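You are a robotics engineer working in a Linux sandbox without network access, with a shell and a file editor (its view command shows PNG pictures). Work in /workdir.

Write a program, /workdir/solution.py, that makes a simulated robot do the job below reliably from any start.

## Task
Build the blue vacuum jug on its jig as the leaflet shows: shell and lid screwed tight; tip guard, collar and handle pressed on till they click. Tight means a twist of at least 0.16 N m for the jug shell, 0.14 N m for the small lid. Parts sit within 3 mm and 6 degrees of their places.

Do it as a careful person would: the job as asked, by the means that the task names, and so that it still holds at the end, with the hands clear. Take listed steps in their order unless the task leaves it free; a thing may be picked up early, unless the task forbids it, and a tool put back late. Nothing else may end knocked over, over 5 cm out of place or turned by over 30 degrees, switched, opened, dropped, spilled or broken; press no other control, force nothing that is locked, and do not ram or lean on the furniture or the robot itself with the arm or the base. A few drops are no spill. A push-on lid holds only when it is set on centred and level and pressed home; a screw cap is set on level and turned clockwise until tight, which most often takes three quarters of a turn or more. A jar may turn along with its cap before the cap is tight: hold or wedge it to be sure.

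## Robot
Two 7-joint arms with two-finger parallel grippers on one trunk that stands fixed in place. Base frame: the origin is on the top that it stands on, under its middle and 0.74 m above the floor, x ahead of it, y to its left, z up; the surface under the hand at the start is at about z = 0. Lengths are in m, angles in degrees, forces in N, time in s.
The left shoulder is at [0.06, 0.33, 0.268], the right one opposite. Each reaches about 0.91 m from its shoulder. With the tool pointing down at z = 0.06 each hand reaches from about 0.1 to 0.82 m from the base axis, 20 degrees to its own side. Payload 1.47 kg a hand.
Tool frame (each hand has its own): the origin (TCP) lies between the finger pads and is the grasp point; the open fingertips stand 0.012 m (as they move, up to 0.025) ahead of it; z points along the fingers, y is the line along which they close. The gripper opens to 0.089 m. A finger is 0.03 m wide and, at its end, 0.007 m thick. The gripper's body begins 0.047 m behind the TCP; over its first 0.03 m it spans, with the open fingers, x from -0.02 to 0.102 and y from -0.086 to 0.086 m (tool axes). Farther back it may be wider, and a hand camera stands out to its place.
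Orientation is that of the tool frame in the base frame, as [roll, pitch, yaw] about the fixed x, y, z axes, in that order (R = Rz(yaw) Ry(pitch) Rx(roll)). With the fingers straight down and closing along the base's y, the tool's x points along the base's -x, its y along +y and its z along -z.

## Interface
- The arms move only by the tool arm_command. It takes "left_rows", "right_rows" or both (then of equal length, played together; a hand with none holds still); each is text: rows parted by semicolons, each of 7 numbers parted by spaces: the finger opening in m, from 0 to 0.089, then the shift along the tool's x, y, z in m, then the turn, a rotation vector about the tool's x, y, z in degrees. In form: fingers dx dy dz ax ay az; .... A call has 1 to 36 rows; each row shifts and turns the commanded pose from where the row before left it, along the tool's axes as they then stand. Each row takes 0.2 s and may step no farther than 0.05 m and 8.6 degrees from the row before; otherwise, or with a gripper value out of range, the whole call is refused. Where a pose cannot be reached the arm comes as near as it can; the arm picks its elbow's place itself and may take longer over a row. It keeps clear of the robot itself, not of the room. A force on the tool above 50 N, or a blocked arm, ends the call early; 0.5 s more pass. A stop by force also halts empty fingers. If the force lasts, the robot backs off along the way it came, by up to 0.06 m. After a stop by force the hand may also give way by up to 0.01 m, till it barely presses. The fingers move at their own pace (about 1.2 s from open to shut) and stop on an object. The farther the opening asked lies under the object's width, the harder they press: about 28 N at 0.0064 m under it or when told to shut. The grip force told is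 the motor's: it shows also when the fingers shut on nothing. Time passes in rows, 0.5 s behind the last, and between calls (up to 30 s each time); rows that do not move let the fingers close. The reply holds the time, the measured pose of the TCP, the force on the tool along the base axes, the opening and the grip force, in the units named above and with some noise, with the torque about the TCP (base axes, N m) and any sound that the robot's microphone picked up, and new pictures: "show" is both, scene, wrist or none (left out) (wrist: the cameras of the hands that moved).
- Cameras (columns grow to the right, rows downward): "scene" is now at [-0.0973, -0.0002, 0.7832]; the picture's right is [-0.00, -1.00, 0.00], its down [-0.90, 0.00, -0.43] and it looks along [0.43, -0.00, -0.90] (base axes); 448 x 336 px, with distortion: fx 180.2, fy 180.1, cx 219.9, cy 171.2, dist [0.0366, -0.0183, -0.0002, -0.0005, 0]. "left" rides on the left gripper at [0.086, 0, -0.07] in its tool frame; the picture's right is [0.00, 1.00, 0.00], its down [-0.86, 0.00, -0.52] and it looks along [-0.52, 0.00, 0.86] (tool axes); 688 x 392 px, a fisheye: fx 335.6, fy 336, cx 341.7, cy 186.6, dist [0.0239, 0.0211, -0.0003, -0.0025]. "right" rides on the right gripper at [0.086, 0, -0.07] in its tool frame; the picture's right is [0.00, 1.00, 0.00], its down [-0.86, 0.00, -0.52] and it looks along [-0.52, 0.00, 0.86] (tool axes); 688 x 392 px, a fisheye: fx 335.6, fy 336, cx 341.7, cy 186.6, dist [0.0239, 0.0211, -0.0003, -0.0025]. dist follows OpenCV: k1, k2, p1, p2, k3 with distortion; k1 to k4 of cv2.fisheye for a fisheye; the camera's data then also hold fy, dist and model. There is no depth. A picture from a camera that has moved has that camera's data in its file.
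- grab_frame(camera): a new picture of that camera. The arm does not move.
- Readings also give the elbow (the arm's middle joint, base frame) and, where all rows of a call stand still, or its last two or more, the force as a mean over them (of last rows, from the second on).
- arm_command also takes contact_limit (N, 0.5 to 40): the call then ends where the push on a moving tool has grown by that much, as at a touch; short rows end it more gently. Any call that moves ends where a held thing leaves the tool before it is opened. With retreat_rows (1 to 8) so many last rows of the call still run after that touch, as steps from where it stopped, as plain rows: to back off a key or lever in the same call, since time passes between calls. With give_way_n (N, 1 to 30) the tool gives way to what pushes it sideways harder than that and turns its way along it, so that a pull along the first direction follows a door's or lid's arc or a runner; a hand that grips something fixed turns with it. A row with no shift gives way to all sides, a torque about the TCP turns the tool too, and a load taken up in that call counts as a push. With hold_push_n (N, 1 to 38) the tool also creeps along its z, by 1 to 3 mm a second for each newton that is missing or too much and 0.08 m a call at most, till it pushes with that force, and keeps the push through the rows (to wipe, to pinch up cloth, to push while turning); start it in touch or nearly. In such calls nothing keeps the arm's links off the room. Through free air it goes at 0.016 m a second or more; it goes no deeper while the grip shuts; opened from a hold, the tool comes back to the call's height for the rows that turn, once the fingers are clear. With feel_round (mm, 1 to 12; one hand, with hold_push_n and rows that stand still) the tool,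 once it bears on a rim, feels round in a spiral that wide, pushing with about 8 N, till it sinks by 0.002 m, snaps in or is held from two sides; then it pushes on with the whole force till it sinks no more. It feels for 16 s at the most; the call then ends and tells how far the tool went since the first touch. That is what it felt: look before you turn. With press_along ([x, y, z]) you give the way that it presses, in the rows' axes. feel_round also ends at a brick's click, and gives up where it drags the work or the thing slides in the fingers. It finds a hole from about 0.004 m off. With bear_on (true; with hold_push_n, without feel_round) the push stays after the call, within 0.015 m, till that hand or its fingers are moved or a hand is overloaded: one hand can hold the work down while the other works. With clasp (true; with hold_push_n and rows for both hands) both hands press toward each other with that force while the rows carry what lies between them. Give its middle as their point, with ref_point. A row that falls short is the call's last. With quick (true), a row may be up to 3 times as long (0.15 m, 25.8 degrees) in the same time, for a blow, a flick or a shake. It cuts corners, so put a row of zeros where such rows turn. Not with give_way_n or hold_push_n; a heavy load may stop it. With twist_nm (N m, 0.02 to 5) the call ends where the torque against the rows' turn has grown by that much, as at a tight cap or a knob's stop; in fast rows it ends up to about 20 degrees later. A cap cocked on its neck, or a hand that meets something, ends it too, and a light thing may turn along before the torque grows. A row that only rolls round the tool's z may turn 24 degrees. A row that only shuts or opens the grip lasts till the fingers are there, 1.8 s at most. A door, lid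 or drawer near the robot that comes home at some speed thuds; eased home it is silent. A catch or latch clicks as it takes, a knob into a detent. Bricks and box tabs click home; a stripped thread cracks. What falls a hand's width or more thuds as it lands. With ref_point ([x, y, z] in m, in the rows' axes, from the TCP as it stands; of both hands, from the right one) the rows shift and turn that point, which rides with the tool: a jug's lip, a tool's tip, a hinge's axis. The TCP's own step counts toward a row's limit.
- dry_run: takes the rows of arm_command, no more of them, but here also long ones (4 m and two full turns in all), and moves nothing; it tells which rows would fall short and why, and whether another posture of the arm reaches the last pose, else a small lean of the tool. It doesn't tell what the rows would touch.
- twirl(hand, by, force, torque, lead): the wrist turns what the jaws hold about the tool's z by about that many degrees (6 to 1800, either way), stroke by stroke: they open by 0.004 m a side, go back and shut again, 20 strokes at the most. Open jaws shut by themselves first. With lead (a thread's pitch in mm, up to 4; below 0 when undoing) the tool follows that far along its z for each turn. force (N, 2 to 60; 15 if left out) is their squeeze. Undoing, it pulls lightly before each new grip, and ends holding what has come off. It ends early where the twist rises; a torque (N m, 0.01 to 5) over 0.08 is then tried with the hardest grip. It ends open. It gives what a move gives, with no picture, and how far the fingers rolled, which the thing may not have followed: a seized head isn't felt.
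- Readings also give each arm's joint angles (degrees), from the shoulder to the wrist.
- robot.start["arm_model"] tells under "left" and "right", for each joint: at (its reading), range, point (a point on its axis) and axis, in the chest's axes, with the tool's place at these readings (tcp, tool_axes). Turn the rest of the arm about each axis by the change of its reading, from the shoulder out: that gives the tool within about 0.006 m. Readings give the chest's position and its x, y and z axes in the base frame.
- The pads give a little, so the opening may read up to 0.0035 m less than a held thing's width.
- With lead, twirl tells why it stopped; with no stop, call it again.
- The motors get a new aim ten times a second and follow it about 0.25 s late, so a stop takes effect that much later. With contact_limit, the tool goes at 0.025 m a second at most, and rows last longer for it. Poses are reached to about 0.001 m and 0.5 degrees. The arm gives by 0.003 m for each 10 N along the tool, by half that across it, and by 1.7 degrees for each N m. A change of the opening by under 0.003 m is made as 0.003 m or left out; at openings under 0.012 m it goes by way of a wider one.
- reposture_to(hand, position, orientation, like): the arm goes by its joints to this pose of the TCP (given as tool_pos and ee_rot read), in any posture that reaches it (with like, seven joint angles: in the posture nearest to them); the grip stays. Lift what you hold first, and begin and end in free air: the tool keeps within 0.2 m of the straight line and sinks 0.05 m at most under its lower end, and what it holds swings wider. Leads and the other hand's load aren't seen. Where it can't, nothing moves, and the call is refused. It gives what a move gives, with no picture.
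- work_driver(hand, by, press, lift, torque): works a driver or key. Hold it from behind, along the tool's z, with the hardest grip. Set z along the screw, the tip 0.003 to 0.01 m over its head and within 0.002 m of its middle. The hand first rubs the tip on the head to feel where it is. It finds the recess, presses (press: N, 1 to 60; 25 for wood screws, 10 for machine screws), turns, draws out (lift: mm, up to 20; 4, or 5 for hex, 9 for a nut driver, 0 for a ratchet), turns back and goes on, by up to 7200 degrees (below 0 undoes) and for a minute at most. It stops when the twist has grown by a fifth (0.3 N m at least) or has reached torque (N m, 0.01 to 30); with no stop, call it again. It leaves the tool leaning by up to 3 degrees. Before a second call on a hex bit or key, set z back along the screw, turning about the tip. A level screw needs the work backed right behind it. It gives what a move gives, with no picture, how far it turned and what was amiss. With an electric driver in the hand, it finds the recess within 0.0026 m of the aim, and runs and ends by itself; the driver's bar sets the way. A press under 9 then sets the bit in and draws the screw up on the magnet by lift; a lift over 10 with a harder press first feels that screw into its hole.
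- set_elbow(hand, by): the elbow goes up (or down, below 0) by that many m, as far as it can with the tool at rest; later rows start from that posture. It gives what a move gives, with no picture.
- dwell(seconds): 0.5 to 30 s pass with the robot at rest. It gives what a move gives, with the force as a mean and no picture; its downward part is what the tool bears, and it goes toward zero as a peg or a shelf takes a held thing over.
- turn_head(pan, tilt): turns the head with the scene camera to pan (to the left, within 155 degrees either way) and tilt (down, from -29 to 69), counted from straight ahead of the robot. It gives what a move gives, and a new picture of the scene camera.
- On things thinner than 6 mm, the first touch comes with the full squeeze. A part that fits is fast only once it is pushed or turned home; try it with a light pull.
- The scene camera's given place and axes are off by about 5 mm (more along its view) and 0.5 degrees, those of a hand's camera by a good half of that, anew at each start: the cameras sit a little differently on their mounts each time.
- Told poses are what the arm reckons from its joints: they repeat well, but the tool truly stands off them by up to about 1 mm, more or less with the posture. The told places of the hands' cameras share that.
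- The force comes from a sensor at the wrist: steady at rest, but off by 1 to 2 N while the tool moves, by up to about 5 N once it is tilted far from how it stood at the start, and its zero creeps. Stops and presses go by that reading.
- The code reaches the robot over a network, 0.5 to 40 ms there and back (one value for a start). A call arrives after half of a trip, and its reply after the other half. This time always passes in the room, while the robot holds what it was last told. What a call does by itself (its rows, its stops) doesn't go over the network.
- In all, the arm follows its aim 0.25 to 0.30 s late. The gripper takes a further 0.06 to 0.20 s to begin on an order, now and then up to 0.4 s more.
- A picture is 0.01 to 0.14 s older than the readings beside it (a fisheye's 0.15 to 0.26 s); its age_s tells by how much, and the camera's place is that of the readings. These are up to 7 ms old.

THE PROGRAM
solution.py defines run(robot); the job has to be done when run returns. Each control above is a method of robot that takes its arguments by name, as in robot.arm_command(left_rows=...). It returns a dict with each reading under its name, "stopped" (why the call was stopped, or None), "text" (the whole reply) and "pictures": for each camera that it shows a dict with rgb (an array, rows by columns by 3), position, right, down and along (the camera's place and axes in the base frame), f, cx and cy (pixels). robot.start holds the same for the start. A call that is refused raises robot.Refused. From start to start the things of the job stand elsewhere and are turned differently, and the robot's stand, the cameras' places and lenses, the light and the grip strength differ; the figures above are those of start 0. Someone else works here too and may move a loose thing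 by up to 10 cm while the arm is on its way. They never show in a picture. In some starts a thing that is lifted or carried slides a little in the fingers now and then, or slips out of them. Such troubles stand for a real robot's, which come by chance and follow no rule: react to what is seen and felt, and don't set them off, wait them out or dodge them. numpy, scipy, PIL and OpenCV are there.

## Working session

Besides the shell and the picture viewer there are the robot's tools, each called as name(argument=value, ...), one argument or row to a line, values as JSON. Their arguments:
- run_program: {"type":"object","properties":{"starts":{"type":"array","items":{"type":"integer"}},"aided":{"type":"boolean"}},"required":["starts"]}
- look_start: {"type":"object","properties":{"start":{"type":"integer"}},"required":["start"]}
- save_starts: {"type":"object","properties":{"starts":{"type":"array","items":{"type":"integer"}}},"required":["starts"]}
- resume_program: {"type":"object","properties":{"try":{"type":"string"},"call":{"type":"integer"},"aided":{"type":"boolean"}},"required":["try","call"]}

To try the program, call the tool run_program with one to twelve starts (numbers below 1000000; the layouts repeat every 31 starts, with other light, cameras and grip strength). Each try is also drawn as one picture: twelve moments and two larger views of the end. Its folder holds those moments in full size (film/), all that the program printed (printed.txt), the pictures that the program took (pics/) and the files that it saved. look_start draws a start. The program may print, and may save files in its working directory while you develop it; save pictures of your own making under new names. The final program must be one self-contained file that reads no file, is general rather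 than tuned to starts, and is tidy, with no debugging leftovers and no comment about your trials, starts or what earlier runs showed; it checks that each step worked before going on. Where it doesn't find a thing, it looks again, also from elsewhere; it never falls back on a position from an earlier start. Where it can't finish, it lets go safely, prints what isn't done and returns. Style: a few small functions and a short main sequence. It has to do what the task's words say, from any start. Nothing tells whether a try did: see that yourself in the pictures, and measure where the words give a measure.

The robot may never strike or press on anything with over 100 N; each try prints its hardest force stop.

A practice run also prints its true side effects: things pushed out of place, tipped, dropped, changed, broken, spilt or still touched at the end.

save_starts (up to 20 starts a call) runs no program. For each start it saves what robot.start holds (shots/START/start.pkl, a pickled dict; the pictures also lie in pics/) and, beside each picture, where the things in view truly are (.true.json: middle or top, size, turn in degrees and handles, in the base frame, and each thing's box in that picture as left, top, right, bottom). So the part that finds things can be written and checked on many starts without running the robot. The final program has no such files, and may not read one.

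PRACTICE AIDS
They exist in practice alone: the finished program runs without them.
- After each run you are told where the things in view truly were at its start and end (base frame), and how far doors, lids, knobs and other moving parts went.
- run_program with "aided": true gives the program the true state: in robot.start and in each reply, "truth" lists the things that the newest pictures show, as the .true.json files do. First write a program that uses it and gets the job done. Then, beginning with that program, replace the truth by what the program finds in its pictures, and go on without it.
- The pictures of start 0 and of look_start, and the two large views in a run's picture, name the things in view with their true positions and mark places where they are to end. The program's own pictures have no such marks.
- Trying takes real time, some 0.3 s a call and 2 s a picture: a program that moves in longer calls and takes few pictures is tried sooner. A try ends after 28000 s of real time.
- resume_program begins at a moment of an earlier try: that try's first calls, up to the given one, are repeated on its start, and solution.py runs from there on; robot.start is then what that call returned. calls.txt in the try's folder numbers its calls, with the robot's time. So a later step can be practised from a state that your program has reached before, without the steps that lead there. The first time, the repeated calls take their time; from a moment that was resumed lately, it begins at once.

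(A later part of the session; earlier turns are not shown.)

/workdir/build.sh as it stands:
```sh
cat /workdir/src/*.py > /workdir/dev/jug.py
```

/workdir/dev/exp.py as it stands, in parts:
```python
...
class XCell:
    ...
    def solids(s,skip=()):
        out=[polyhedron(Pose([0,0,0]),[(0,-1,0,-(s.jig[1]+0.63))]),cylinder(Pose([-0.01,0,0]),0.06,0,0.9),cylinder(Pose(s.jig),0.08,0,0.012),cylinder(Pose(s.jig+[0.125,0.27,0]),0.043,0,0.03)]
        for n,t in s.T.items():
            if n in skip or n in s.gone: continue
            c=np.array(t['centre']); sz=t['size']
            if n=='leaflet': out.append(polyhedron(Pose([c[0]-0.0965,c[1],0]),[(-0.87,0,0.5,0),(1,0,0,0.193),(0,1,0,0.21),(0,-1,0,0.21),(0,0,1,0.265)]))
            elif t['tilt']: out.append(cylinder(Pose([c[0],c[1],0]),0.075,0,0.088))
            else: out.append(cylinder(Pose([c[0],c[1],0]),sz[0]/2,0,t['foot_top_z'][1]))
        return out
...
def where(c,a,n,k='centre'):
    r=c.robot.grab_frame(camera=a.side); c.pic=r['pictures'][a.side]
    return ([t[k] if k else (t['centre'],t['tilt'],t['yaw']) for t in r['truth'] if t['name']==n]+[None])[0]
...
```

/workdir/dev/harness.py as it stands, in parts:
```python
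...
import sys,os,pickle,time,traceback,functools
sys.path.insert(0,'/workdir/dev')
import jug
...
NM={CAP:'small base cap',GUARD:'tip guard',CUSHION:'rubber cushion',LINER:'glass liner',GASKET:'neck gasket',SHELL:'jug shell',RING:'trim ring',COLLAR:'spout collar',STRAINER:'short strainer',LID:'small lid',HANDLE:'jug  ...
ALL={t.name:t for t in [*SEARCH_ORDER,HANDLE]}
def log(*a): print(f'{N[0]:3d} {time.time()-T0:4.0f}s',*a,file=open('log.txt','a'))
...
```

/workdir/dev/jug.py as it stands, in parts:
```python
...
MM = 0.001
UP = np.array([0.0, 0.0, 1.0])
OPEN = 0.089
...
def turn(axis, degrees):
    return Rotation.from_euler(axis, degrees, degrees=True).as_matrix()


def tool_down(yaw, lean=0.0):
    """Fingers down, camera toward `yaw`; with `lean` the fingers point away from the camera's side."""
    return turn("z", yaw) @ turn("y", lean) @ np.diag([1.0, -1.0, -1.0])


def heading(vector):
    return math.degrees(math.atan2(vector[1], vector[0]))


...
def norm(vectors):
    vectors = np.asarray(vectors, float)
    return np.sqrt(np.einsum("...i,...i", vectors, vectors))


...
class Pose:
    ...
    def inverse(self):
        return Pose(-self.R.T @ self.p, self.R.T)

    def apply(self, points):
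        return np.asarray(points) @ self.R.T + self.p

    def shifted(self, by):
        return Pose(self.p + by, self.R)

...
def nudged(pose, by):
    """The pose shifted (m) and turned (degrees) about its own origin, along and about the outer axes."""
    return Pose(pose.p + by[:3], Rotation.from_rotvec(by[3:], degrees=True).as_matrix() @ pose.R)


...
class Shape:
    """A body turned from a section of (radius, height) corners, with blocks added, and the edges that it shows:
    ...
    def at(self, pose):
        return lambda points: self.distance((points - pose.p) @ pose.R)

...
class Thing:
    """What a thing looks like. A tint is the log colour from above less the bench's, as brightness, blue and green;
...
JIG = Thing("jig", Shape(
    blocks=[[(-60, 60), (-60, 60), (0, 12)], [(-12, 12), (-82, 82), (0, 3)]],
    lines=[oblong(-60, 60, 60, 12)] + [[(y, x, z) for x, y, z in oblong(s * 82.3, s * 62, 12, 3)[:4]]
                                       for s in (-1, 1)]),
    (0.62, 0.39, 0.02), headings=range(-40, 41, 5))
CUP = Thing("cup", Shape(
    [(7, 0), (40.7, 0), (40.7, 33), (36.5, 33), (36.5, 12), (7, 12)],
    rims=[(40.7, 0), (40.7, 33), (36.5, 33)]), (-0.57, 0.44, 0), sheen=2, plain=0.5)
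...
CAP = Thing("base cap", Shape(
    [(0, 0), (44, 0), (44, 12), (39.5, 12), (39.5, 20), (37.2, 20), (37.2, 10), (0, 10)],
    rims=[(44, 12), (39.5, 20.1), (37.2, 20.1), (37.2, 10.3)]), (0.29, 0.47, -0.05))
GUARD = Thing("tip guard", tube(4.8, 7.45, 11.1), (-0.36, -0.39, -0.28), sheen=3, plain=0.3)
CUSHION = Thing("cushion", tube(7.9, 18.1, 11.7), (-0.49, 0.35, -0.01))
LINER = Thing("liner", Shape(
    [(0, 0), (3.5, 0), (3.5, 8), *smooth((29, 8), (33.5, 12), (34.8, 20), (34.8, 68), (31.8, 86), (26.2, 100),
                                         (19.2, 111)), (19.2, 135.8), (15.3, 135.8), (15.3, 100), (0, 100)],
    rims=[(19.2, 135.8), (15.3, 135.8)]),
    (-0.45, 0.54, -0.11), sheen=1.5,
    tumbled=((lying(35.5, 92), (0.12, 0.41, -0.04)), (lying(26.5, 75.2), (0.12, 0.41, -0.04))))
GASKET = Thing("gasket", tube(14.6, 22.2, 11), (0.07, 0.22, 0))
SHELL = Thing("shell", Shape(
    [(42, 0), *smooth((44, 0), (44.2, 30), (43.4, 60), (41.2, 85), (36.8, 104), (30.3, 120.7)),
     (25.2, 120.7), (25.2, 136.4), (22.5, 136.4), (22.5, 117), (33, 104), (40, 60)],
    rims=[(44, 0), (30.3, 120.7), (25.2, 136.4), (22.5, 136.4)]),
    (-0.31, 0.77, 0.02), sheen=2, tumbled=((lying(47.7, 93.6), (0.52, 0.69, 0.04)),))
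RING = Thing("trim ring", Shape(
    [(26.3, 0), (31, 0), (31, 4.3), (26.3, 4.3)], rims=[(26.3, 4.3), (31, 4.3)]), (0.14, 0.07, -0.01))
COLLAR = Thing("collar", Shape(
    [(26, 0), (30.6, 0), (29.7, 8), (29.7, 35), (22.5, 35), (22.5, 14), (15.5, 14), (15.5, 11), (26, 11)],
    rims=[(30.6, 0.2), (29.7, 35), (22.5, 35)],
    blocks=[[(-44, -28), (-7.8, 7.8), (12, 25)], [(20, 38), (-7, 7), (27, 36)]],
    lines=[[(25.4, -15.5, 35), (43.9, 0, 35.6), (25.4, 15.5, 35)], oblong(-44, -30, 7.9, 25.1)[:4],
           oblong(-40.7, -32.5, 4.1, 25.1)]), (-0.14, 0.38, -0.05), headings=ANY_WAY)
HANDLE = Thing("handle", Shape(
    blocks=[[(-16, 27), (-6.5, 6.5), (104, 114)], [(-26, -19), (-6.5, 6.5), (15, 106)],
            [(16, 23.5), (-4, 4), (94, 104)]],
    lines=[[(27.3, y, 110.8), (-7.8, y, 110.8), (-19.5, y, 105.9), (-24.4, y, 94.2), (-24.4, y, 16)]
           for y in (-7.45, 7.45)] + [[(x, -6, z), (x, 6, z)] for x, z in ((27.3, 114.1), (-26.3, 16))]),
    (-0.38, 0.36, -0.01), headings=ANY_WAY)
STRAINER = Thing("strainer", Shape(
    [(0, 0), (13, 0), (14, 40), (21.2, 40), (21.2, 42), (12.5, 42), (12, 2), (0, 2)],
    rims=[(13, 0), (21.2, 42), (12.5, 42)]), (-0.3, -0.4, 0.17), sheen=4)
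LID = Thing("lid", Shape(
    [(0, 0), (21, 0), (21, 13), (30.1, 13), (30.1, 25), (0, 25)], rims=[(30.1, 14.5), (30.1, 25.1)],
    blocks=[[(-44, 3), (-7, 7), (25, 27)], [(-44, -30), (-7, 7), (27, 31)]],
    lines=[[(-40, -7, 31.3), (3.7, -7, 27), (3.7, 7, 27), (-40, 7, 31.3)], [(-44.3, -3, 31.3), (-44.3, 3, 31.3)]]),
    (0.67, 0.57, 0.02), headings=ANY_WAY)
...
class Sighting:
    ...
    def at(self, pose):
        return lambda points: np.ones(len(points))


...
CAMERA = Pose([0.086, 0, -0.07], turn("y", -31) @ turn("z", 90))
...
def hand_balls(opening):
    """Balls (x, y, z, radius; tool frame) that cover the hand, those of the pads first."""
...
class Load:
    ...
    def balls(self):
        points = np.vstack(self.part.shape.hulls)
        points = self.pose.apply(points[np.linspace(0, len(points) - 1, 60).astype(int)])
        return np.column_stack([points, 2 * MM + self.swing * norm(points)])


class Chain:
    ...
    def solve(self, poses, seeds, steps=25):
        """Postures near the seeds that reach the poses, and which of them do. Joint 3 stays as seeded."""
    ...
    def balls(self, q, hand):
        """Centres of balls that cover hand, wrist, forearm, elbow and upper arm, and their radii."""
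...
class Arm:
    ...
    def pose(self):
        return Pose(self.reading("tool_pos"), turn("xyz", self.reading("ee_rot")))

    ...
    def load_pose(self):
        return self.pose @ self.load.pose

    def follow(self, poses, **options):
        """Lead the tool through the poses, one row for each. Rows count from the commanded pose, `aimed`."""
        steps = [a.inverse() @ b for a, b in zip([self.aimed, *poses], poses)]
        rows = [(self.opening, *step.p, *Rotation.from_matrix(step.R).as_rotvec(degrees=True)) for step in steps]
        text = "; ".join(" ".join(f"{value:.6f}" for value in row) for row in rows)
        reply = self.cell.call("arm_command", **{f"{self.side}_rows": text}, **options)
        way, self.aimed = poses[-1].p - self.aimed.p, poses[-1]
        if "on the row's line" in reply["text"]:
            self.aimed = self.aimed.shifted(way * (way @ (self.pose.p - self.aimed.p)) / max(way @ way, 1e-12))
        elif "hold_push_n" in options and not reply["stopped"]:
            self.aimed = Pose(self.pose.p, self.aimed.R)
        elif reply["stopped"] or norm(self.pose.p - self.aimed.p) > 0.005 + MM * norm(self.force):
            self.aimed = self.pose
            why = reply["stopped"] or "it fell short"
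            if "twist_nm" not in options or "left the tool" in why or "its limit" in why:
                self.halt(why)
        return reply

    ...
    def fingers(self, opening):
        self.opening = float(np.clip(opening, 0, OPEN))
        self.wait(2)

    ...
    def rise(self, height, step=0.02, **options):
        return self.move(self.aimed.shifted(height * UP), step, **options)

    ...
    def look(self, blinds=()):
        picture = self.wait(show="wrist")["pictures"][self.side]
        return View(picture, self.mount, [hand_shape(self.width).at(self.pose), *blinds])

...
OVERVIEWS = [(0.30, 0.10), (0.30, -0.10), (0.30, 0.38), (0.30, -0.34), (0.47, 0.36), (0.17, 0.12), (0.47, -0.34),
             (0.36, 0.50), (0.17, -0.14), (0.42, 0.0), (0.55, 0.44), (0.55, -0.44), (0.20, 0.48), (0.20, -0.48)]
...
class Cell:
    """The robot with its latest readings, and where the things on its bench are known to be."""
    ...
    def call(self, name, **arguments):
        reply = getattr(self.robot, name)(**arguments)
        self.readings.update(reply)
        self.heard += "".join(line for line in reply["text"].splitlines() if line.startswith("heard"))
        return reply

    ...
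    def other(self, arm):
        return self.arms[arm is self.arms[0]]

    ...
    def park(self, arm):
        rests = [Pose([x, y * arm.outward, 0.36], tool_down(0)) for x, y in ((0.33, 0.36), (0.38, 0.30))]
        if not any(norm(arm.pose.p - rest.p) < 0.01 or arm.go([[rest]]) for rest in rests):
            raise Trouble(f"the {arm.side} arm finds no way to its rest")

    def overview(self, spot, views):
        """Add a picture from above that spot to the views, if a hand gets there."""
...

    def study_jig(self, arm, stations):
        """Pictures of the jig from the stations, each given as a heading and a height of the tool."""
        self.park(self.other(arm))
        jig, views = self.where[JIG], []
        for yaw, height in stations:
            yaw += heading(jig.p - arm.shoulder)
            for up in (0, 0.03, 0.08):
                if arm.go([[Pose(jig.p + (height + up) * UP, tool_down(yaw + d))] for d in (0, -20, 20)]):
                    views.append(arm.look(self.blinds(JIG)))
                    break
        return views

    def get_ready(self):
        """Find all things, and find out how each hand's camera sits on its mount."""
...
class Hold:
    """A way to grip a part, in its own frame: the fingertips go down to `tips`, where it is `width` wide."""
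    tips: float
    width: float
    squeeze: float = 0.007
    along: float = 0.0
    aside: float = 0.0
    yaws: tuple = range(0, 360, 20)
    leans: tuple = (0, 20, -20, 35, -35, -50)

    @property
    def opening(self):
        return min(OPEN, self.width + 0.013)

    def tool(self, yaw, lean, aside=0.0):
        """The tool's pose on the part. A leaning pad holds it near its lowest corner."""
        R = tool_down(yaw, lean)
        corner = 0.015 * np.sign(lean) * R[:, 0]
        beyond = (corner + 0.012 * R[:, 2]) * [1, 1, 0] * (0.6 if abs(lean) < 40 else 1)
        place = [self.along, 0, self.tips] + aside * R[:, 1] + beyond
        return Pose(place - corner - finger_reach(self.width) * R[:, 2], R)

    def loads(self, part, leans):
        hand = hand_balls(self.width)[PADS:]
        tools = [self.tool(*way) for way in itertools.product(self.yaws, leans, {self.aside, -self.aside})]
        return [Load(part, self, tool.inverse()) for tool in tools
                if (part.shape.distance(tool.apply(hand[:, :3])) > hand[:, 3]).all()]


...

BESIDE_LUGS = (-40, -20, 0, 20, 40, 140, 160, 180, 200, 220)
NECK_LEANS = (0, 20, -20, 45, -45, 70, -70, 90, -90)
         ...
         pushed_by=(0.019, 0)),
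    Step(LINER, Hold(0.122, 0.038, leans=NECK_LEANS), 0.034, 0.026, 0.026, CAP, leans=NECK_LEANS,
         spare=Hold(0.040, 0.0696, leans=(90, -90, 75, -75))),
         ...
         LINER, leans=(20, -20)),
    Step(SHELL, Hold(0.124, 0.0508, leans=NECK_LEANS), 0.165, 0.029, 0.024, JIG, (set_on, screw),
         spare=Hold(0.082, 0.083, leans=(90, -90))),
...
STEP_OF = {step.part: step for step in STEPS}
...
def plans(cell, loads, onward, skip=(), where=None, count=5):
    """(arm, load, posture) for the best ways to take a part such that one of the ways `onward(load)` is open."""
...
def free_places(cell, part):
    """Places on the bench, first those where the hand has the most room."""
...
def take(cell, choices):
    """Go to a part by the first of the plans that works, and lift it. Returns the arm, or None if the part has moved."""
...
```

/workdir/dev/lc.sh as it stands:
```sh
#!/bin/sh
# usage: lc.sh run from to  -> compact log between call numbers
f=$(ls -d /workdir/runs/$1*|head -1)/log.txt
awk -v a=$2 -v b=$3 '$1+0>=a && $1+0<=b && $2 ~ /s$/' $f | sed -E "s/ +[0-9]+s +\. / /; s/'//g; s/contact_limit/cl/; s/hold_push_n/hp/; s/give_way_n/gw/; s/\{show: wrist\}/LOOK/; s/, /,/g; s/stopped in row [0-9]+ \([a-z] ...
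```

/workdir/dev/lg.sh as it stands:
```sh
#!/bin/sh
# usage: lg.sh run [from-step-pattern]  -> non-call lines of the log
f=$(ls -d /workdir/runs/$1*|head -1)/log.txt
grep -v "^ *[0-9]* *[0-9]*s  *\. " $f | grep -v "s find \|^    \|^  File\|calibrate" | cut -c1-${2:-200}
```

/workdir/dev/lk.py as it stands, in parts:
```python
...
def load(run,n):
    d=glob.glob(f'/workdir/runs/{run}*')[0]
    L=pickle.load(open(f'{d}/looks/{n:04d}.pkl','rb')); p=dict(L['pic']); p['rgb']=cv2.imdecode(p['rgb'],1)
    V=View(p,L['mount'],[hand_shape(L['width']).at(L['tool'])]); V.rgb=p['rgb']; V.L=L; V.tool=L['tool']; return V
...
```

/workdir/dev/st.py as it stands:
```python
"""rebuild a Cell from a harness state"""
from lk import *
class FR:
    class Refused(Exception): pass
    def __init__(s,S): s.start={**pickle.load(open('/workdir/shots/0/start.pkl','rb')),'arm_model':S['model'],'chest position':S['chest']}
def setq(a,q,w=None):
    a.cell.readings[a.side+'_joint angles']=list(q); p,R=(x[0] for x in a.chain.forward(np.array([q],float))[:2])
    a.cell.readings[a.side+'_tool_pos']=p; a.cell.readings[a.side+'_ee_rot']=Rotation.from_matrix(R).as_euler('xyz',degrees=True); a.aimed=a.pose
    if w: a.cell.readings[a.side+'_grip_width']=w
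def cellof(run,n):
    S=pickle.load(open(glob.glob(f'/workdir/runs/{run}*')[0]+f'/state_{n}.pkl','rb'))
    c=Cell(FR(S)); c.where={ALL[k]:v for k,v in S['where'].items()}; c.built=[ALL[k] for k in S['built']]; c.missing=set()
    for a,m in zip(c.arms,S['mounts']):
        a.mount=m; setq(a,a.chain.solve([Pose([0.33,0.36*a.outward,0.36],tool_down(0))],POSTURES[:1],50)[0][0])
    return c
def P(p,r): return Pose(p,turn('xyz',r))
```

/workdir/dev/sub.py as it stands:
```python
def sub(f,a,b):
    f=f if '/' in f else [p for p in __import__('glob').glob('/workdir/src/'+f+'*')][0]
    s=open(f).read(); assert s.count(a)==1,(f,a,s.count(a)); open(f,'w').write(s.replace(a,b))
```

```bash
cd /workdir/dev && python - <<'E'
from sub import sub
sub('6','''    yaws: tuple = range(0, 360, 20)''','''    yaws: tuple = range(0, 360, 10)''')
sub('6','''Hold(0.122, 0.038, leans=NECK_LEANS)''','''Hold(0.122, 0.038, yaws=COARSE, leans=NECK_LEANS)''')
sub('6','''Hold(0.124, 0.0508, leans=NECK_LEANS)''','''Hold(0.124, 0.0508, yaws=COARSE, leans=NECK_LEANS)''')
sub('6','''BESIDE_LUGS = ''','''COARSE = range(0, 360, 20)
BESIDE_LUGS = ''')
sub('5','''    def study_jig(''','''    def look_around(self, point, distance):
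        """Pictures of a place from up to four sides."""
        views, arms = [], sorted(self.arms, key=lambda arm: norm(arm.shoulder - point))
        for yaw in heading(point - arms[0].shoulder) + np.array([-135, -45, 45, 135]):
            tools = [tool_down(yaw + aside, lean) for lean in (0, -15) for aside in (0, -20, 20)]
            for arm, away in itertools.product(arms, distance + np.array([0, 0.05, 0.12])):
                self.park(self.other(arm))
                if arm.go([[Pose(point - R @ CAMERA.apply(away * UP), R)] for R in tools]):
                    views.append(arm.look())
                    break
        return views

    def study_jig(''')
E
sh ../build.sh
cat > drops.py <<'E'
"""dataset: parts let go in mid air, then seen from four sides"""
import sys; sys.path.insert(0,'/workdir/dev')
import harness
from harness import *
import jug
def true_of(c,part):
    for name in ('scene',):
        r=c.robot.grab_frame(camera='scene')
        for t in r.get('truth') or []:
            if t['name']==NM[part]: return t
def go(robot):
    c=Cell(robot); c.get_ready(); rng=np.random.default_rng(int(abs(c.where[CAP].p[0])*1e7)); out=[]
    order=[STEP_OF[p] for p in (STRAINER,GUARD,COLLAR,LID,HANDLE,RING,CUSHION,GASKET,CAP,LINER,SHELL)]
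    for step in order:
        part=step.part
        try:
            arm=None
            for _ in range(3):
                ch=plans(c,step.hold.loads(part,step.hold.leans),lambda l:[[Pose([0.33,0,0.3],tool_down(y))] for y in (0,60,-60)])
                arm=ch and jug.take(c,ch)
                if arm or not ch: break
            if not arm: log('skip',part.name); continue
            u=rng.random(); jig=c.where[JIG].p
            if u<0.3: goal=jig+[*rng.uniform(-.07,.07,2),0]
            elif u<0.45:
                th=[t for t in c.where if t in (CUP,CAP,LID,COLLAR,CUSHION)]; goal=c.where[th[rng.integers(len(th))]].p+[*rng.uniform(-.03,.03,2),0]
            else:
                P=list(itertools.islice(free_places(c,part),8)); goal=P[rng.integers(len(P))]
            h=rng.uniform(.06,.22) if part not in (LINER,SHELL) else rng.uniform(.05,.15)
            v=turn('z',rng.uniform(0,360))@[rng.uniform(.01,.04),0,0]; w=rng.uniform(-4,4,3)
            ways=[]
            for up in (0,.05,.1):
              for y in range(0,360,45):
                T=Pose(goal*[1,1,0]+(h+up)*UP,turn('z',y)@turn('y',rng.uniform(-12,12))@arm.load_pose.R)@arm.load.pose.inverse()
                ways.append([T.shifted(-3*v),T,T.shifted(2*v)])
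              if arm.go(ways): break
            else: log('no way',part.name)
            poses=[nudged(arm.aimed,np.append(v*k,w*k)) for k in range(1,6)]
            steps=[a.inverse()@b for a,b in zip([arm.aimed,*poses],poses)]; op=min(OPEN,arm.load.hold.width+0.02)
            rows=[(arm.opening if k<1 else op,*s.p,*Rotation.from_matrix(s.R).as_rotvec(degrees=True)) for k,s in enumerate(steps)]
            c.call('arm_command',**{arm.side+'_rows':'; '.join(' '.join(f'{x:.6f}' for x in r) for r in rows)})
            lost=arm.load_pose; arm.opening=op; arm.load=None; c.call('dwell',seconds=2); arm.aimed=arm.pose
            arm.rise(max(0.02,0.24-arm.pose.p[2])); c.park(arm); c.missing={part}
            t=true_of(c,part); at=np.array(t['centre']) if t else lost.p*[1,1,0]
            log('DROP',part.name,'from',lost.p.round(3),'->',t and (t['centre'],t['tilt']))
            print(part.name,round(h,2),t and (t['centre'][2],t['tilt'],round(norm((at-lost.p)[:2]),2)))
            if at[2]<-0.05: c.missing=set(); continue
            spot=at*[1,1,0]+[*rng.uniform(-.05,.05,2),0.01]; n0=N[0]
            c.look_around(spot,0.25); n1=N[0]
            out.append(dict(part=part.name,spot=spot,calls=(n0,n1),lost=lost)); pickle.dump(out,open('drops.pkl','wb'))
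            t=TRUTH.get(NM[part]) or t
            c.missing=set()
            if t:
                s=max(t['size'])/2/MM; top=t['foot_top_z'][1]/MM
                blob=Thing('blob '+part.name,Shape([(0,0),(s+5,0),(s+5,top+3),(0,top+3)],rims=[(s,top)]),(0,0,0)); c.where[blob]=Pose(np.array(t['centre'])*[1,1,0])
            for a in c.arms: c.park(a)
        except Trouble as e:
            log('TROUBLE',part.name,e); c.missing=set()
            for a in c.arms:
                a.load=None; a.fingers(OPEN); a.rise(max(0.02,0.24-a.pose.p[2])); c.park(a)
    n0=N[0]; c.missing={SHELL}; views=[]
    for k in list(c.where):
        if k.name.startswith('blob'): del c.where[k]
    for spot in OVERVIEWS[:8]: c.overview(spot,views)
    out.append(dict(part='all',calls=(n0,N[0]))); pickle.dump(out,open('drops.pkl','wb'))
def run(robot):
    try: go(robot)
    except Exception as e: log(traceback.format_exc()); print('EXC',repr(e)[:200])
E
cat > ../solution.py <<'E'
import sys; sys.path.insert(0,'/workdir/dev')
from drops import run
E
```

```text
(no output)
```

run_program(
  starts=[133,135,145,148],
  aided=true,
)

```text
start 133: the program ran to its end; ended at 496 s after 273 calls; force stops 0; side effects: none; picture: runs/059_start133/film.png
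truly, at the start (base frame, m): small base cap middle [0.102, 0.198, 0.01], turned 130.0 degrees; rubber cushion middle [0.223, 0.258, 0.006], turned -60.0 degrees; glass liner middle [0.569, 0.309, 0.068], turned 79.0 degrees; neck gasket middle [0.219, 0.163, 0.006], turned -162.0 degrees; trim ring middle [0.427, -0.102, 0.002], turned -85.0 degrees; short strainer middle [0.154, -0.038, 0.021], turned -137.0 degrees; tip guard middle [0.169, 0.023, 0.006], turned -11.0 degrees; jug shell middle [0.354, 0.103, 0.043], turned -143.0 degrees; spout collar middle [0.21, -0.403, 0.018], turned 124.0 degrees; jug handle middle [0.415, -0.251, 0.064], turned 90.0 degrees; small lid middle [0.193, -0.187, 0.016], turned 77.0 degrees; leaflet middle [0.585, -0.013, 0.133], turned -90.0 degrees
truly, at the end (base frame, m): 
tip guard 0.07 None
collar 0.1 None
handle 0.1 (0.008, 90, np.float64(0.15))
EXC Trouble('the right hand did not get there (it fell short)')

start 135: the program ran to its end; ended at 776 s after 491 calls; force stops 0; side effects: none; picture: runs/059_start135/film.png
truly, at the start (base frame, m): small base cap middle [0.073, 0.159, 0.01], turned 158.0 degrees; rubber cushion middle [0.235, 0.263, 0.006], turned 147.0 degrees; glass liner middle [0.245, 0.494, 0.068], turned -90.0 degrees; neck gasket middle [0.276, 0.163, 0.006], turned -11.0 degrees; trim ring middle [0.323, -0.208, 0.002], turned -167.0 degrees; short strainer middle [0.417, -0.112, 0.021], turned -41.0 degrees; tip guard middle [0.135, -0.05, 0.006], turned 96.0 degrees; jug shell middle [0.419, 0.103, 0.043], turned 5.0 degrees; spout collar middle [0.224, -0.32, 0.018], turned -86.0 degrees; jug handle middle [0.415, -0.251, 0.064], turned 90.0 degrees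; small lid middle [0.407, -0.384, 0.016], turned -35.0 degrees; leaflet middle [0.581, -0.051, 0.133], turned -88.0 degrees
truly, at the end (base frame, m): 
strainer 0.09 (0.016, 79, np.float64(0.19))
tip guard 0.14 (0.008, 90, np.float64(0.18))
collar 0.13 None
lid 0.13 None
handle 0.13 None
trim ring 0.1 None
gasket 0.19 None
base cap 0.19 None
liner 0.1 None
shell 0.09 None

start 145: the program ran to its end; ended at 769 s after 487 calls; force stops 0; side effects: asm cushion on the floor; picture: runs/059_start145/film.png
truly, at the start (base frame, m): small base cap middle [0.252, 0.292, 0.01], turned 51.0 degrees; rubber cushion middle [0.431, 0.109, 0.006], turned -125.0 degrees; glass liner middle [0.405, 0.38, 0.072], turned -90.0 degrees; neck gasket middle [0.239, 0.398, 0.006], turned 20.0 degrees; trim ring middle [0.091, -0.187, 0.002], turned -130.0 degrees; short strainer middle [0.255, -0.007, 0.021], turned -92.0 degrees; tip guard middle [0.35, 0.249, 0.006], turned -159.0 degrees; jug shell middle [0.439, 0.576, 0.043], turned 76.0 degrees; spout collar middle [0.372, -0.27, 0.018], turned -164.0 degrees; jug handle middle [0.415, -0.151, 0.064], turned 90.0 degrees; small lid middle [0.14, 0.106, 0.016], turned -95.0 degrees; leaflet middle [0.584, 0.11, 0.133], turned -90.0 degrees
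truly, at the end (base frame, m): small base cap middle [0.237, 0.078, 0.031], turned 0.0 degrees; glass liner middle [0.242, -0.007, 0.042], turned 155.0 degrees; neck gasket middle [0.21, 0.106, 0.015], turned 157.0 degrees; trim ring middle [0.378, -0.408, 0.002], turned -175.0 degrees; short strainer middle [0.438, 0.207, 0.017], turned -62.0 degrees; tip guard middle [0.546, -0.399, 0.006], turned 126.0 degrees; jug shell middle [-0.004, -0.159, 0.043], turned -140.0 degrees; spout collar middle [0.387, -0.25, 0.018], turned -159.0 degrees; jug handle middle [0.361, -0.134, 0.008], turned 47.0 degrees; small lid middle [0.139, 0.107, 0.016], turned -94.0 degrees
strainer 0.09 (0.017, 79, np.float64(0.12))
tip guard 0.06 (0.006, 180, np.float64(0.08))
handle 0.12 (0.008, 90, np.float64(0.14))
trim ring 0.08 (0.002, 0, np.float64(0.08))
cushion 0.16 (-0.734, 0, np.float64(0.61))
gasket 0.07 (0.023, 23, np.float64(0.08))
base cap 0.12 (0.033, 16, np.float64(0.07))
liner 0.1 (0.042, 77, np.float64(0.23))
shell 0.11 (0.043, 94, np.float64(0.33))

start 148: the program ran to its end; ended at 384 s after 212 calls; force stops 0; side effects: pressed on wallx- with the arm or base; picture: runs/059_start148/film.png
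truly, at the start (base frame, m): small base cap middle [0.125, 0.197, 0.01], turned -49.0 degrees; rubber cushion middle [0.265, 0.346, 0.006], turned -64.0 degrees; glass liner middle [0.486, 0.422, 0.068], turned 45.0 degrees; neck gasket middle [0.239, 0.496, 0.006], turned -129.0 degrees; trim ring middle [0.549, -0.272, 0.002], turned 138.0 degrees; short strainer middle [0.313, -0.181, 0.021], turned -88.0 degrees; tip guard middle [0.164, 0.004, 0.006], turned 144.0 degrees; jug shell middle [0.333, 0.141, 0.043], turned -123.0 degrees; spout collar middle [0.415, 0.005, 0.018], turned -81.0 degrees; jug handle middle [0.415, -0.251, 0.064], turned 90.0 degrees; small lid middle [0.34, -0.334, 0.016], turned -117.0 degrees; leaflet middle [0.574, 0.058, 0.133], turned -92.0 degrees
truly, at the end (base frame, m): small base cap middle [0.123, 0.2, 0.01], turned -51.0 degrees; rubber cushion middle [0.265, 0.347, 0.006], turned -63.0 degrees; glass liner middle [0.486, 0.422, 0.068], turned 45.0 degrees; neck gasket middle [0.239, 0.496, 0.006], turned -129.0 degrees; trim ring middle [0.549, -0.272, 0.002], turned 138.0 degrees; short strainer middle [0.239, -0.169, 0.017], turned 2.0 degrees; jug shell middle [0.394, 0.114, 0.043], turned -111.0 degrees; spout collar middle [0.148, 0.102, 0.029], turned 165.0 degrees; jug handle middle [0.415, -0.251, 0.064], turned 90.0 degrees; small lid middle [0.184, 0.253, 0.013], turned 77.0 degrees; leaflet middle [0.574, 0.058, 0.133], turned -92.0 degrees
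strainer 0.2 (0.017, 79, np.float64(0.19))
collar 0.14 None
EXC Trouble('the right arm finds no way to its rest')
```

View /workdir/runs/059_start148/film.png

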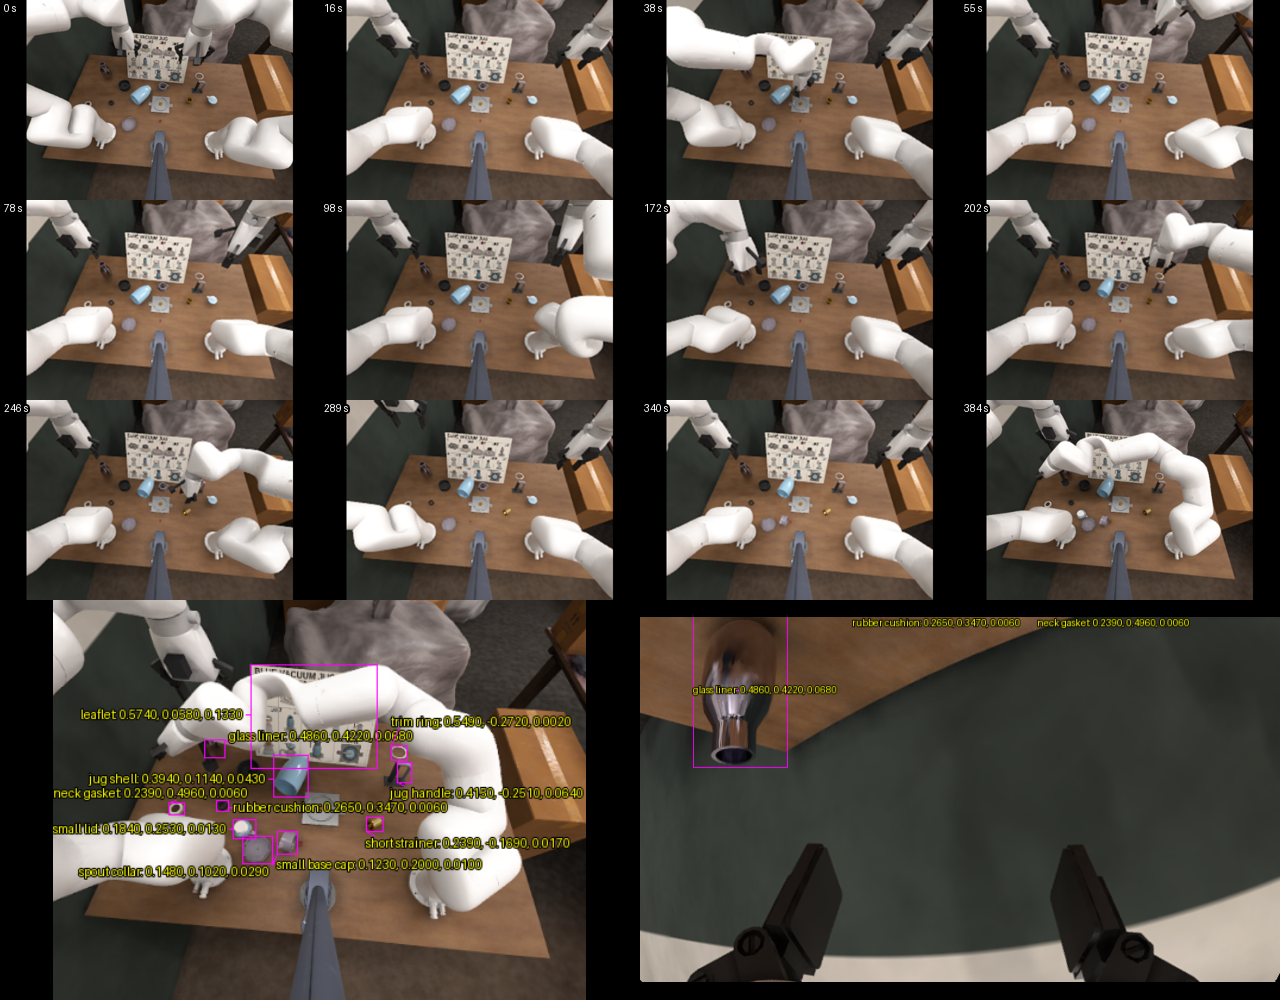

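```bash
cd /workdir/dev && sh lc.sh 059_start148 196 215 220; tail -3 ../runs/059_start148/calls.txt | cut -c1-300; echo; sh lg.sh 059_start133 150 | tail -12; sh lg.sh 059_start135 150 | grep "DROP\|TROUB\|skip\|no way"
```

```text
196 rep r 1 360.8 [0.5052,-0.3304,0.467] [156.8,-26.9,43.7] q-38.7 F [-1.4,0.3,0.0] M [-0.03,-0.14,-0.03] w 0.0588 15.5 [hardest press of base,trunk or arm so far: 474 N]
197 rep r 1 362.9 [0.5457,-0.1439,0.3722] [145.6,8.7,96.9] q-62.1 F [-1.5,0.5,-0.1] M [-0.05,-0.16,-0.03] w 0.0588 15.4 [hardest press of base,trunk or arm so far: 474 N]
198 rep r 1 365.1 [0.4558,0.0837,0.2596] [162.5,33.9,163.3] q-85.2 F [-1.9,0.0,0.5] M [-0.01,-0.17,-0.03] w 0.0588 16.0 [hardest press of base,trunk or arm so far: 474 N]
199 rep r 1 367.2 [0.2096,0.2378,0.1414] [-172.8,33.2,-117.8] q-109.6 F [-2.4,-0.5,0.6] M [0.01,-0.25,-0.12] w 0.0588 15.8 [hardest press of base,trunk or arm so far: 474 N]
200 arm r 5 369.6 [0.3082,0.4068,0.1416] [162.7,44.3,-126.3] q-127.5 F [-3.1,-1.3,0.9] M [0.04,-0.3,-0.29] w 0.0789 0.1 [hardest press of base,trunk or arm so far: 474 N]
201 dwe r 1 {seconds: 2} 372.1 [0.308,0.4068,0.1416] [162.6,44.3,-126.3] q-127.5 F [-3.1,-1.3,0.9] M [0.05,-0.29,-0.29] w 0.0789 0.0 [hardest press of base,trunk or arm so far: 474 N]
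202 arm r 5 373.6 [0.3064,0.4068,0.2371] [162.5,44.7,-126.5] q-136.5 F [-5.4,-1.0,-3.5] M [0.41,-0.52,-0.53] w 0.0789 0.0 [hardest press of base,trunk or arm so far: 474 N]
202 422s TROUBLE lid the right arm finds no way to its rest
203 arm l 2 375.8 [0.331,0.3606,0.3609] [179.9,0.0,0.1] q-6.1 F [3.0,1.3,1.6] M [-0.04,0.02,0.1] w 0.0891 0.0 [hardest press of base,trunk or arm so far: 474 N]
204 arm l 2 376.8 [0.3298,0.3597,0.3796] [180.0,0.2,-0.1] q-6.1 F [0.1,-0.2,-0.1] M [0.03,0.02,0.0] w 0.0887 0.1 [hardest press of base,trunk or arm so far: 474 N]
205 rep l 1 378.0 [0.4248,0.3494,0.4148] [-179.2,-17.3,-0.2] q-3.1 F [0.1,-0.1,-0.3] M [0.04,0.0,0.0] w 0.0887 0.1 [hardest press of base,trunk or arm so far: 474 N]
206 rep l 1 379.1 [0.5055,0.3292,0.4673] [-179.5,-34.7,-0.7] q-0.2 F [0.0,-0.1,-0.1] M [0.02,0.02,0.0] w 0.0887 0.0 [hardest press of base,trunk or arm so far: 474 N]
207 rep l 1 380.2 [0.4494,0.3119,0.4031] [179.4,-17.6,0.0] q2.6 F [0.3,-0.4,-0.2] M [0.08,0.04,0.02] w 0.0887 0.0 [hardest press of base,trunk or arm so far: 474 N]
208 rep l 1 381.2 [0.3799,0.2996,0.3605] [179.8,-0.1,0.0] q5.2 F [-0.1,-0.1,0.2] M [0.03,0.0,0.01] w 0.0887 0.1 [hardest press of base,trunk or arm so far: 474 N]
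209 arm r 2 383.4 [0.3089,0.4071,0.2394] [162.6,44.3,-126.3] q-138.0 F [-2.8,-1.2,1.0] M [0.01,-0.26,-0.26] w 0.0887 0.1 [hardest press of base,trunk or arm so far: 474 N]
210 arm r 2 384.3 [0.3092,0.4059,0.2592] [162.6,44.3,-126.3] q-139.7 F [-2.7,-1.2,1.0] M [0.01,-0.24,-0.25] w 0.0887 0.1 [hardest press of base,trunk or arm so far: 474 N]
210 431s Traceback (most recent call last):
210 381.2 s reposture_to
211 383.4 s arm_command
212 384.3 s arm_command

251  521s close_look cushion True [0.25, 0.96] [222.9 258.2  -0. ] t0.0 y0.0 | err [-0.1  0.2 -0.1] truth t0 y-60.0
255  525s close_look cushion True [0.5, 0.79] [222.8 257.6   0. ] t0.0 y0.0 | err [-0.2 -0.4 -0.1] truth t0 y-60.0
260  533s no way cushion
264  538s TROUBLE cushion the right hand did not get there (it fell short)
270  543s Traceback (most recent call last):
jug.Trouble: the right hand did not get there (it fell short)

During handling of the above exception, another exception occurred:

Traceback (most recent call last):
jug.Trouble: the right hand did not get there (it fell short)

107  263s DROP strainer from [ 0.14  -0.135  0.094] -> ([0.32, -0.207, 0.016], 79)
134  302s no way tip guard
139  311s DROP tip guard from [ 0.016 -0.167  0.061] -> ([0.191, -0.156, 0.008], 90)
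165  353s no way collar
169  363s DROP collar from [ 0.177 -0.495  0.06 ] -> None
196  401s no way lid
201  409s DROP lid from [ 0.476 -0.461  0.063] -> None
228  445s no way handle
233  451s DROP handle from [ 0.435 -0.287  0.061] -> None
265  499s DROP trim ring from [ 0.312 -0.441  0.102] -> None
293  536s no way cushion
297  542s TROUBLE cushion the right hand did not get there (it fell short)
318  573s no way gasket
323  581s DROP gasket from [ 0.267 -0.021  0.062] -> None
355  627s DROP base cap from [0.225 0.184 0.192] -> None
385  676s DROP liner from [0.236 0.43  0.101] -> None
422  783s DROP shell from [ 0.315 -0.021  0.038] -> None
```

```bash
cd /workdir/dev && n=$(grep "hardest press" ../runs/059_start148/log.txt | head -1 | awk '{print $1}'); sh lc.sh 059_start148 $((n-4)) $((n+2)) 260; grep -l "hardest press" ../runs/*/log.txt; ls ../runs/059_start148/pics | head -5; sed -n "$((n-1)),$((n+3))p" ../runs/059_start148/calls.txt; sh lg.sh 059_start148 150 | tail -22 | head -14
```

```text
133 arm l 2 266.9 [0.163,0.0026,0.0285] [-179.9,-0.1,-70.0] q2.7 F [-0.1,-0.1,0.2] M [0.02,-0.01,0.01] w 0.015 15.6 
134 arm l 1 LOOK 267.6 [0.163,0.0026,0.0285] [-179.9,-0.1,-70.0] q2.7 F [0.0,-0.2,0.4] M [0.02,0.0,0.01] w 0.015 16.1 
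135 arm l 4 269.0 [0.163,0.0033,0.0446] [-179.9,-0.1,-70.0] q2.6 F [0.1,-0.2,0.1] M [0.03,0.01,0.01] w 0.015 15.6 
136 arm l 4 270.4 [0.1631,0.003,0.0889] [-179.9,-0.1,-70.0] q2.4 F [0.0,-0.2,-0.2] M [0.03,0.0,0.01] w 0.015 15.8 
136 314s no way tip guard
137 arm l 5 273.9 [0.0968,0.1277,0.0934] [172.4,-8.2,-75.4] q34.1 F [0.8,1.8,0.2] M [-0.16,0.06,0.01] w 0.0354 0.1 [the left upper arm leant on something,up to 486 N,hardest press of base,trunk or arm so far: 474 N,the arm was blocked (upper arm on something o
138 dwe l 1 {seconds: 2} 276.5 [0.0963,0.128,0.0931] [172.5,-8.0,-75.4] q34.5 F [0.1,-0.1,0.1] M [0.02,0.01,0.0] w 0.0354 0.1 [the left upper arm leant on something,up to 9 N,hardest press of base,trunk or arm so far: 474 N]
139 arm l 8 278.5 [0.097,0.1172,0.1057] [172.9,-7.9,-75.3] q37.1 F [0.1,0.0,0.1] M [0.0,0.02,0.01] w 0.0354 0.0 [the left upper arm leant on something,up to 85 N,hardest press of base,trunk or arm so far: 474 N,the arm was blocked
../runs/059_start135/log.txt
../runs/059_start148/log.txt
000_left.json
000_left.png
000_right.json
000_right.png
000_scene.json
136 269.0 s arm_command
137 270.4 s arm_command
138 273.9 s arm_command
139 276.5 s dwell
140 278.5 s arm_command
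110  274s DROP strainer from [ 0.207 -0.355  0.062] -> ([0.239, -0.169, 0.017], 79)
123  297s take tip guard left lean 0 [ 72. -10.   0. 154.  -0.  36.   2.]
127  302s close_look tip guard True [0.22, 0.93] [163.8   3.   -0. ] t0.0 y0.0 | err [-0.2 -1.  -0.4] truth t0 y144.0
131  307s close_look tip guard True [0.59, 0.74] [163.4   3.2  -0. ] t0.0 y0.0 | err [-0.6 -0.8 -0.4] truth t0 y144.0
136  314s no way tip guard
140  322s TROUBLE tip guard the left hand did not get there (stopped in row 3 (left hand): the arm was blocked; the commanded pose is now the measured
149  335s take collar left lean 0 [ 43.  13.   0. 124.  -0.  43.   2.]
153  342s close_look collar True [0.44, 0.7] [414.8   3.4  -0. ] t0.0 y-81.5 
157  348s close_look collar True [0.5, 0.64] [415.    3.5   0. ] t0.0 y-81.5 
168  369s DROP collar from [0.253 0.088 0.145] -> None
181  386s take lid right lean 35 [-28.  -3.   0. 147.  29.  64.  30.]
184  391s close_look lid True [0.29, 0.65] [ 337.  -341.2    0. ] t0.0 y-117.0 | err [-3.  -7.2 -0.3] truth t0 y-117.0
188  396s close_look lid True [0.2, 0.57] [ 336.5 -340.4    0. ] t0.0 y-117.0 | err [-3.5 -6.4 -0.3] truth t0 y-117.0
202  422s TROUBLE lid the right arm finds no way to its rest
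```

```bash
cd /workdir/dev && grep -m3 "leant" ../runs/059_start135/log.txt | cut -c1-420; grep -m1 "leant" ../runs/059_start148/log.txt | cut -c150-600; cat > x7.py <<'E'
from st import *
c=cellof('058_start131',208); a=c.arms[0]
T=P([0.0968,0.1277,0.0934],[172.4,-8.2,-75.4])
for q3 in (-40,-20,0,20,40):
    q=np.array([[70-0.7*q3,-20,q3,160,0,40,34]],float); q,g=a.chain.solve([T],q,60)
    C,r=a.chain.balls(q,hand_balls(0.03)); print(q.round(),g,(C[0,:,0]-r).min().round(3),C[0,-5:].round(3).tolist())
print(a.chain.range)
E
python x7.py
```

```text
301  546s    . arm r 2  505.4 [0.1795, 0.2785, 0.1483] [-178.5, -3.0, 90.6] q7 10.4 F [5.2, 1.9, -8.2] M [-0.14, -0.25, -0.14] w 0.0863 0.0 ['the left upper arm leant on something, up to 9 N']
302  547s    . arm r 5  507.0 [0.1871, 0.2791, 0.2473] [-177.3, -4.1, 90.7] q7 6.1 F [15.2, -3.7, 1.5] M [0.17, 0.9, 0.25] w 0.0861 0.2 ['the left upper arm leant on something, up to 41 N', 'hardest press of base, trunk or arm so far: 41 N']
303  549s    . rep r 1  509.3 [0.4226, -0.0502, 0.3068] [163.8, 8.7, 48.4] q7 0.1 F [0.8, -0.1, 0.3] M [0.04, 0.1, -0.03] w 0.0884 0.0 ['the left upper arm leant on something, up to 13 N', 'hardest press of base, trunk or arm so far: 41 N']
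pper arm leant on something, up to 486 N', 'hardest press of base, trunk or arm so far: 474 N', 'stopped in row 5 (left hand): the arm was blocked (upper arm on something outside); the commanded pose is now the measured one']
[[ 93. -67. -40. 184. -36.  54.  18.]] [False] -0.007 [[0.055, 0.567, 0.461], [0.109, 0.581, 0.42], [0.164, 0.596, 0.378], [0.071, 0.505, 0.343], [0.066, 0.424, 0.308]]
[[ 83. -62. -20. 185. -13.  48.   4.]] [False] -0.079 [[-0.017, 0.547, 0.469], [0.047, 0.567, 0.448], [0.111, 0.586, 0.427], [0.038, 0.497, 0.357], [0.048, 0.42, 0.316]]
[[ 73. -61.   0. 185.  11.  48. -10.]] [False] -0.137 [[-0.075, 0.529, 0.457], [-0.008, 0.55, 0.457], [0.059, 0.571, 0.457], [0.011, 0.489, 0.361], [0.034, 0.416, 0.318]]
[[ 62. -62.  20. 184.  33.  53. -23.]] [False] -0.193 [[-0.131, 0.506, 0.429], [-0.068, 0.528, 0.45], [-0.004, 0.549, 0.471], [-0.02, 0.478, 0.358], [0.017, 0.409, 0.317]]
[[ 47. -68.  40. 182.  52.  64. -36.]] [False] -0.254 [[-0.192, 0.469, 0.373], [-0.141, 0.493, 0.415], [-0.091, 0.518, 0.456], [-0.061, 0.458, 0.339], [-0.005, 0.399, 0.306]]
[[-175.  175.]
 [-116.  118.]
 [-175.  175.]
 [  -3.  181.]
 [-175.  175.]
 [ -95.  178.]
 [-175.  175.]]
```

```bash
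cd /workdir/dev && cat > x8.py <<'E'
from lk import *
from harness import NM
for run in ('059_start133','059_start135','059_start145','059_start148'):
    d=f'/workdir/runs/{run}'; D=pickle.load(open(d+'/drops.pkl','rb'))
    ns=sorted(int(f[:4]) for f in os.listdir(d+'/looks'))
    for e in D:
        k=[n for n in ns if e['calls'][0]<n<=e['calls'][1]]
        if e['part']=='all': print(run,'all',k); continue
        T=[pickle.load(open(f'{d}/looks/{n:04d}.pkl','rb'))['truth'] for n in k]
        t=[x.get(NM[ALL[e['part']]]) for x in T]
        tt=next((x for x in t if x),None)
        print(run[-3:],e['part'],k,[len(x) for x in T],[x is not None for x in t],tt and (tt['centre'],tt['tilt']),e['spot'].round(2))
E
python x8.py
```

```text
133 tip guard [133, 136, 138, 141] [0, 0, 0, 0] [False, False, False, False] None [0.24 0.05 0.01]
133 collar [167, 170, 172, 175] [0, 0, 0, 0] [False, False, False, False] None [0.22 0.11 0.01]
133 handle [222, 225, 227, 230] [0, 0, 0, 0] [False, False, False, False] None [ 0.29 -0.14  0.01]
135 strainer [110, 113, 115, 118] [12, 12, 12, 12] [True, True, True, True] ([0.32, -0.207, 0.016], 79) [ 0.35 -0.17  0.01]
135 tip guard [143, 146, 148, 151] [12, 12, 12, 12] [True, True, True, True] ([0.191, -0.156, 0.008], 90) [ 0.2  -0.17  0.01]
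135 collar [173, 176, 178, 181] [0, 0, 0, 0] [False, False, False, False] None [ 0.16 -0.51  0.01]
135 lid [204, 207, 209, 212] [0, 0, 0, 0] [False, False, False, False] None [ 0.43 -0.45  0.01]
135 handle [236, 239, 241, 244] [0, 0, 0, 0] [False, False, False, False] None [ 0.46 -0.32  0.01]
135 trim ring [268, 271, 273, 276] [0, 0, 0, 0] [False, False, False, False] None [ 0.33 -0.41  0.01]
135 gasket [326, 329, 331, 334] [0, 0, 0, 0] [False, False, False, False] None [ 0.31 -0.06  0.01]
135 base cap [358, 361, 363, 366] [0, 0, 0, 0] [False, False, False, False] None [0.24 0.16 0.01]
135 liner [388, 391, 393, 396] [0, 0, 0, 0] [False, False, False, False] None [0.24 0.47 0.01]
135 shell [425, 428, 430, 433] [0, 0, 0, 0] [False, False, False, False] None [ 0.3  -0.06  0.01]
059_start135 all [439, 446, 453, 460, 466, 470, 475, 481]
145 strainer [119, 122, 124, 127] [12, 12, 12, 12] [True, True, True, True] ([0.438, 0.207, 0.017], 79) [0.46 0.22 0.01]
145 tip guard [154, 157, 159, 162] [12, 12, 12, 12] [True, True, True, True] ([0.546, -0.399, 0.006], 180) [ 0.59 -0.37  0.01]
145 handle [223, 226, 228, 231] [12, 12, 12, 12] [True, True, True, True] ([0.361, -0.134, 0.008], 90) [ 0.36 -0.13  0.01]
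145 trim ring [257, 260, 262, 265] [12, 12, 12, 12] [True, True, True, True] ([0.378, -0.408, 0.002], 0) [ 0.37 -0.37  0.01]
145 gasket [315, 318, 320, 323] [12, 12, 12, 12] [True, True, True, True] ([0.229, 0.1, 0.023], 23) [0.21 0.12 0.01]
145 base cap [346, 349, 351, 354] [12, 12, 12, 12] [True, True, True, True] ([0.245, 0.079, 0.033], 16) [0.2  0.05 0.01]
145 liner [382, 385, 387, 390] [12, 12, 12, 12] [True, True, True, True] ([0.243, -0.004, 0.042], 77) [0.21 0.01 0.01]
145 shell [420, 424, 426, 429] [10, 11, 11, 10] [True, True, True, True] ([-0.004, -0.159, 0.043], 94) [-0.05 -0.19  0.01]
059_start145 all [437, 444, 451, 458, 464, 467, 472, 478]
148 strainer [113, 116, 118, 121] [12, 12, 12, 12] [True, True, True, True] ([0.239, -0.169, 0.017], 79) [ 0.24 -0.15  0.01]
148 collar [171, 174, 176, 179] [0, 0, 0, 0] [False, False, False, False] None [0.26 0.09 0.01]
```

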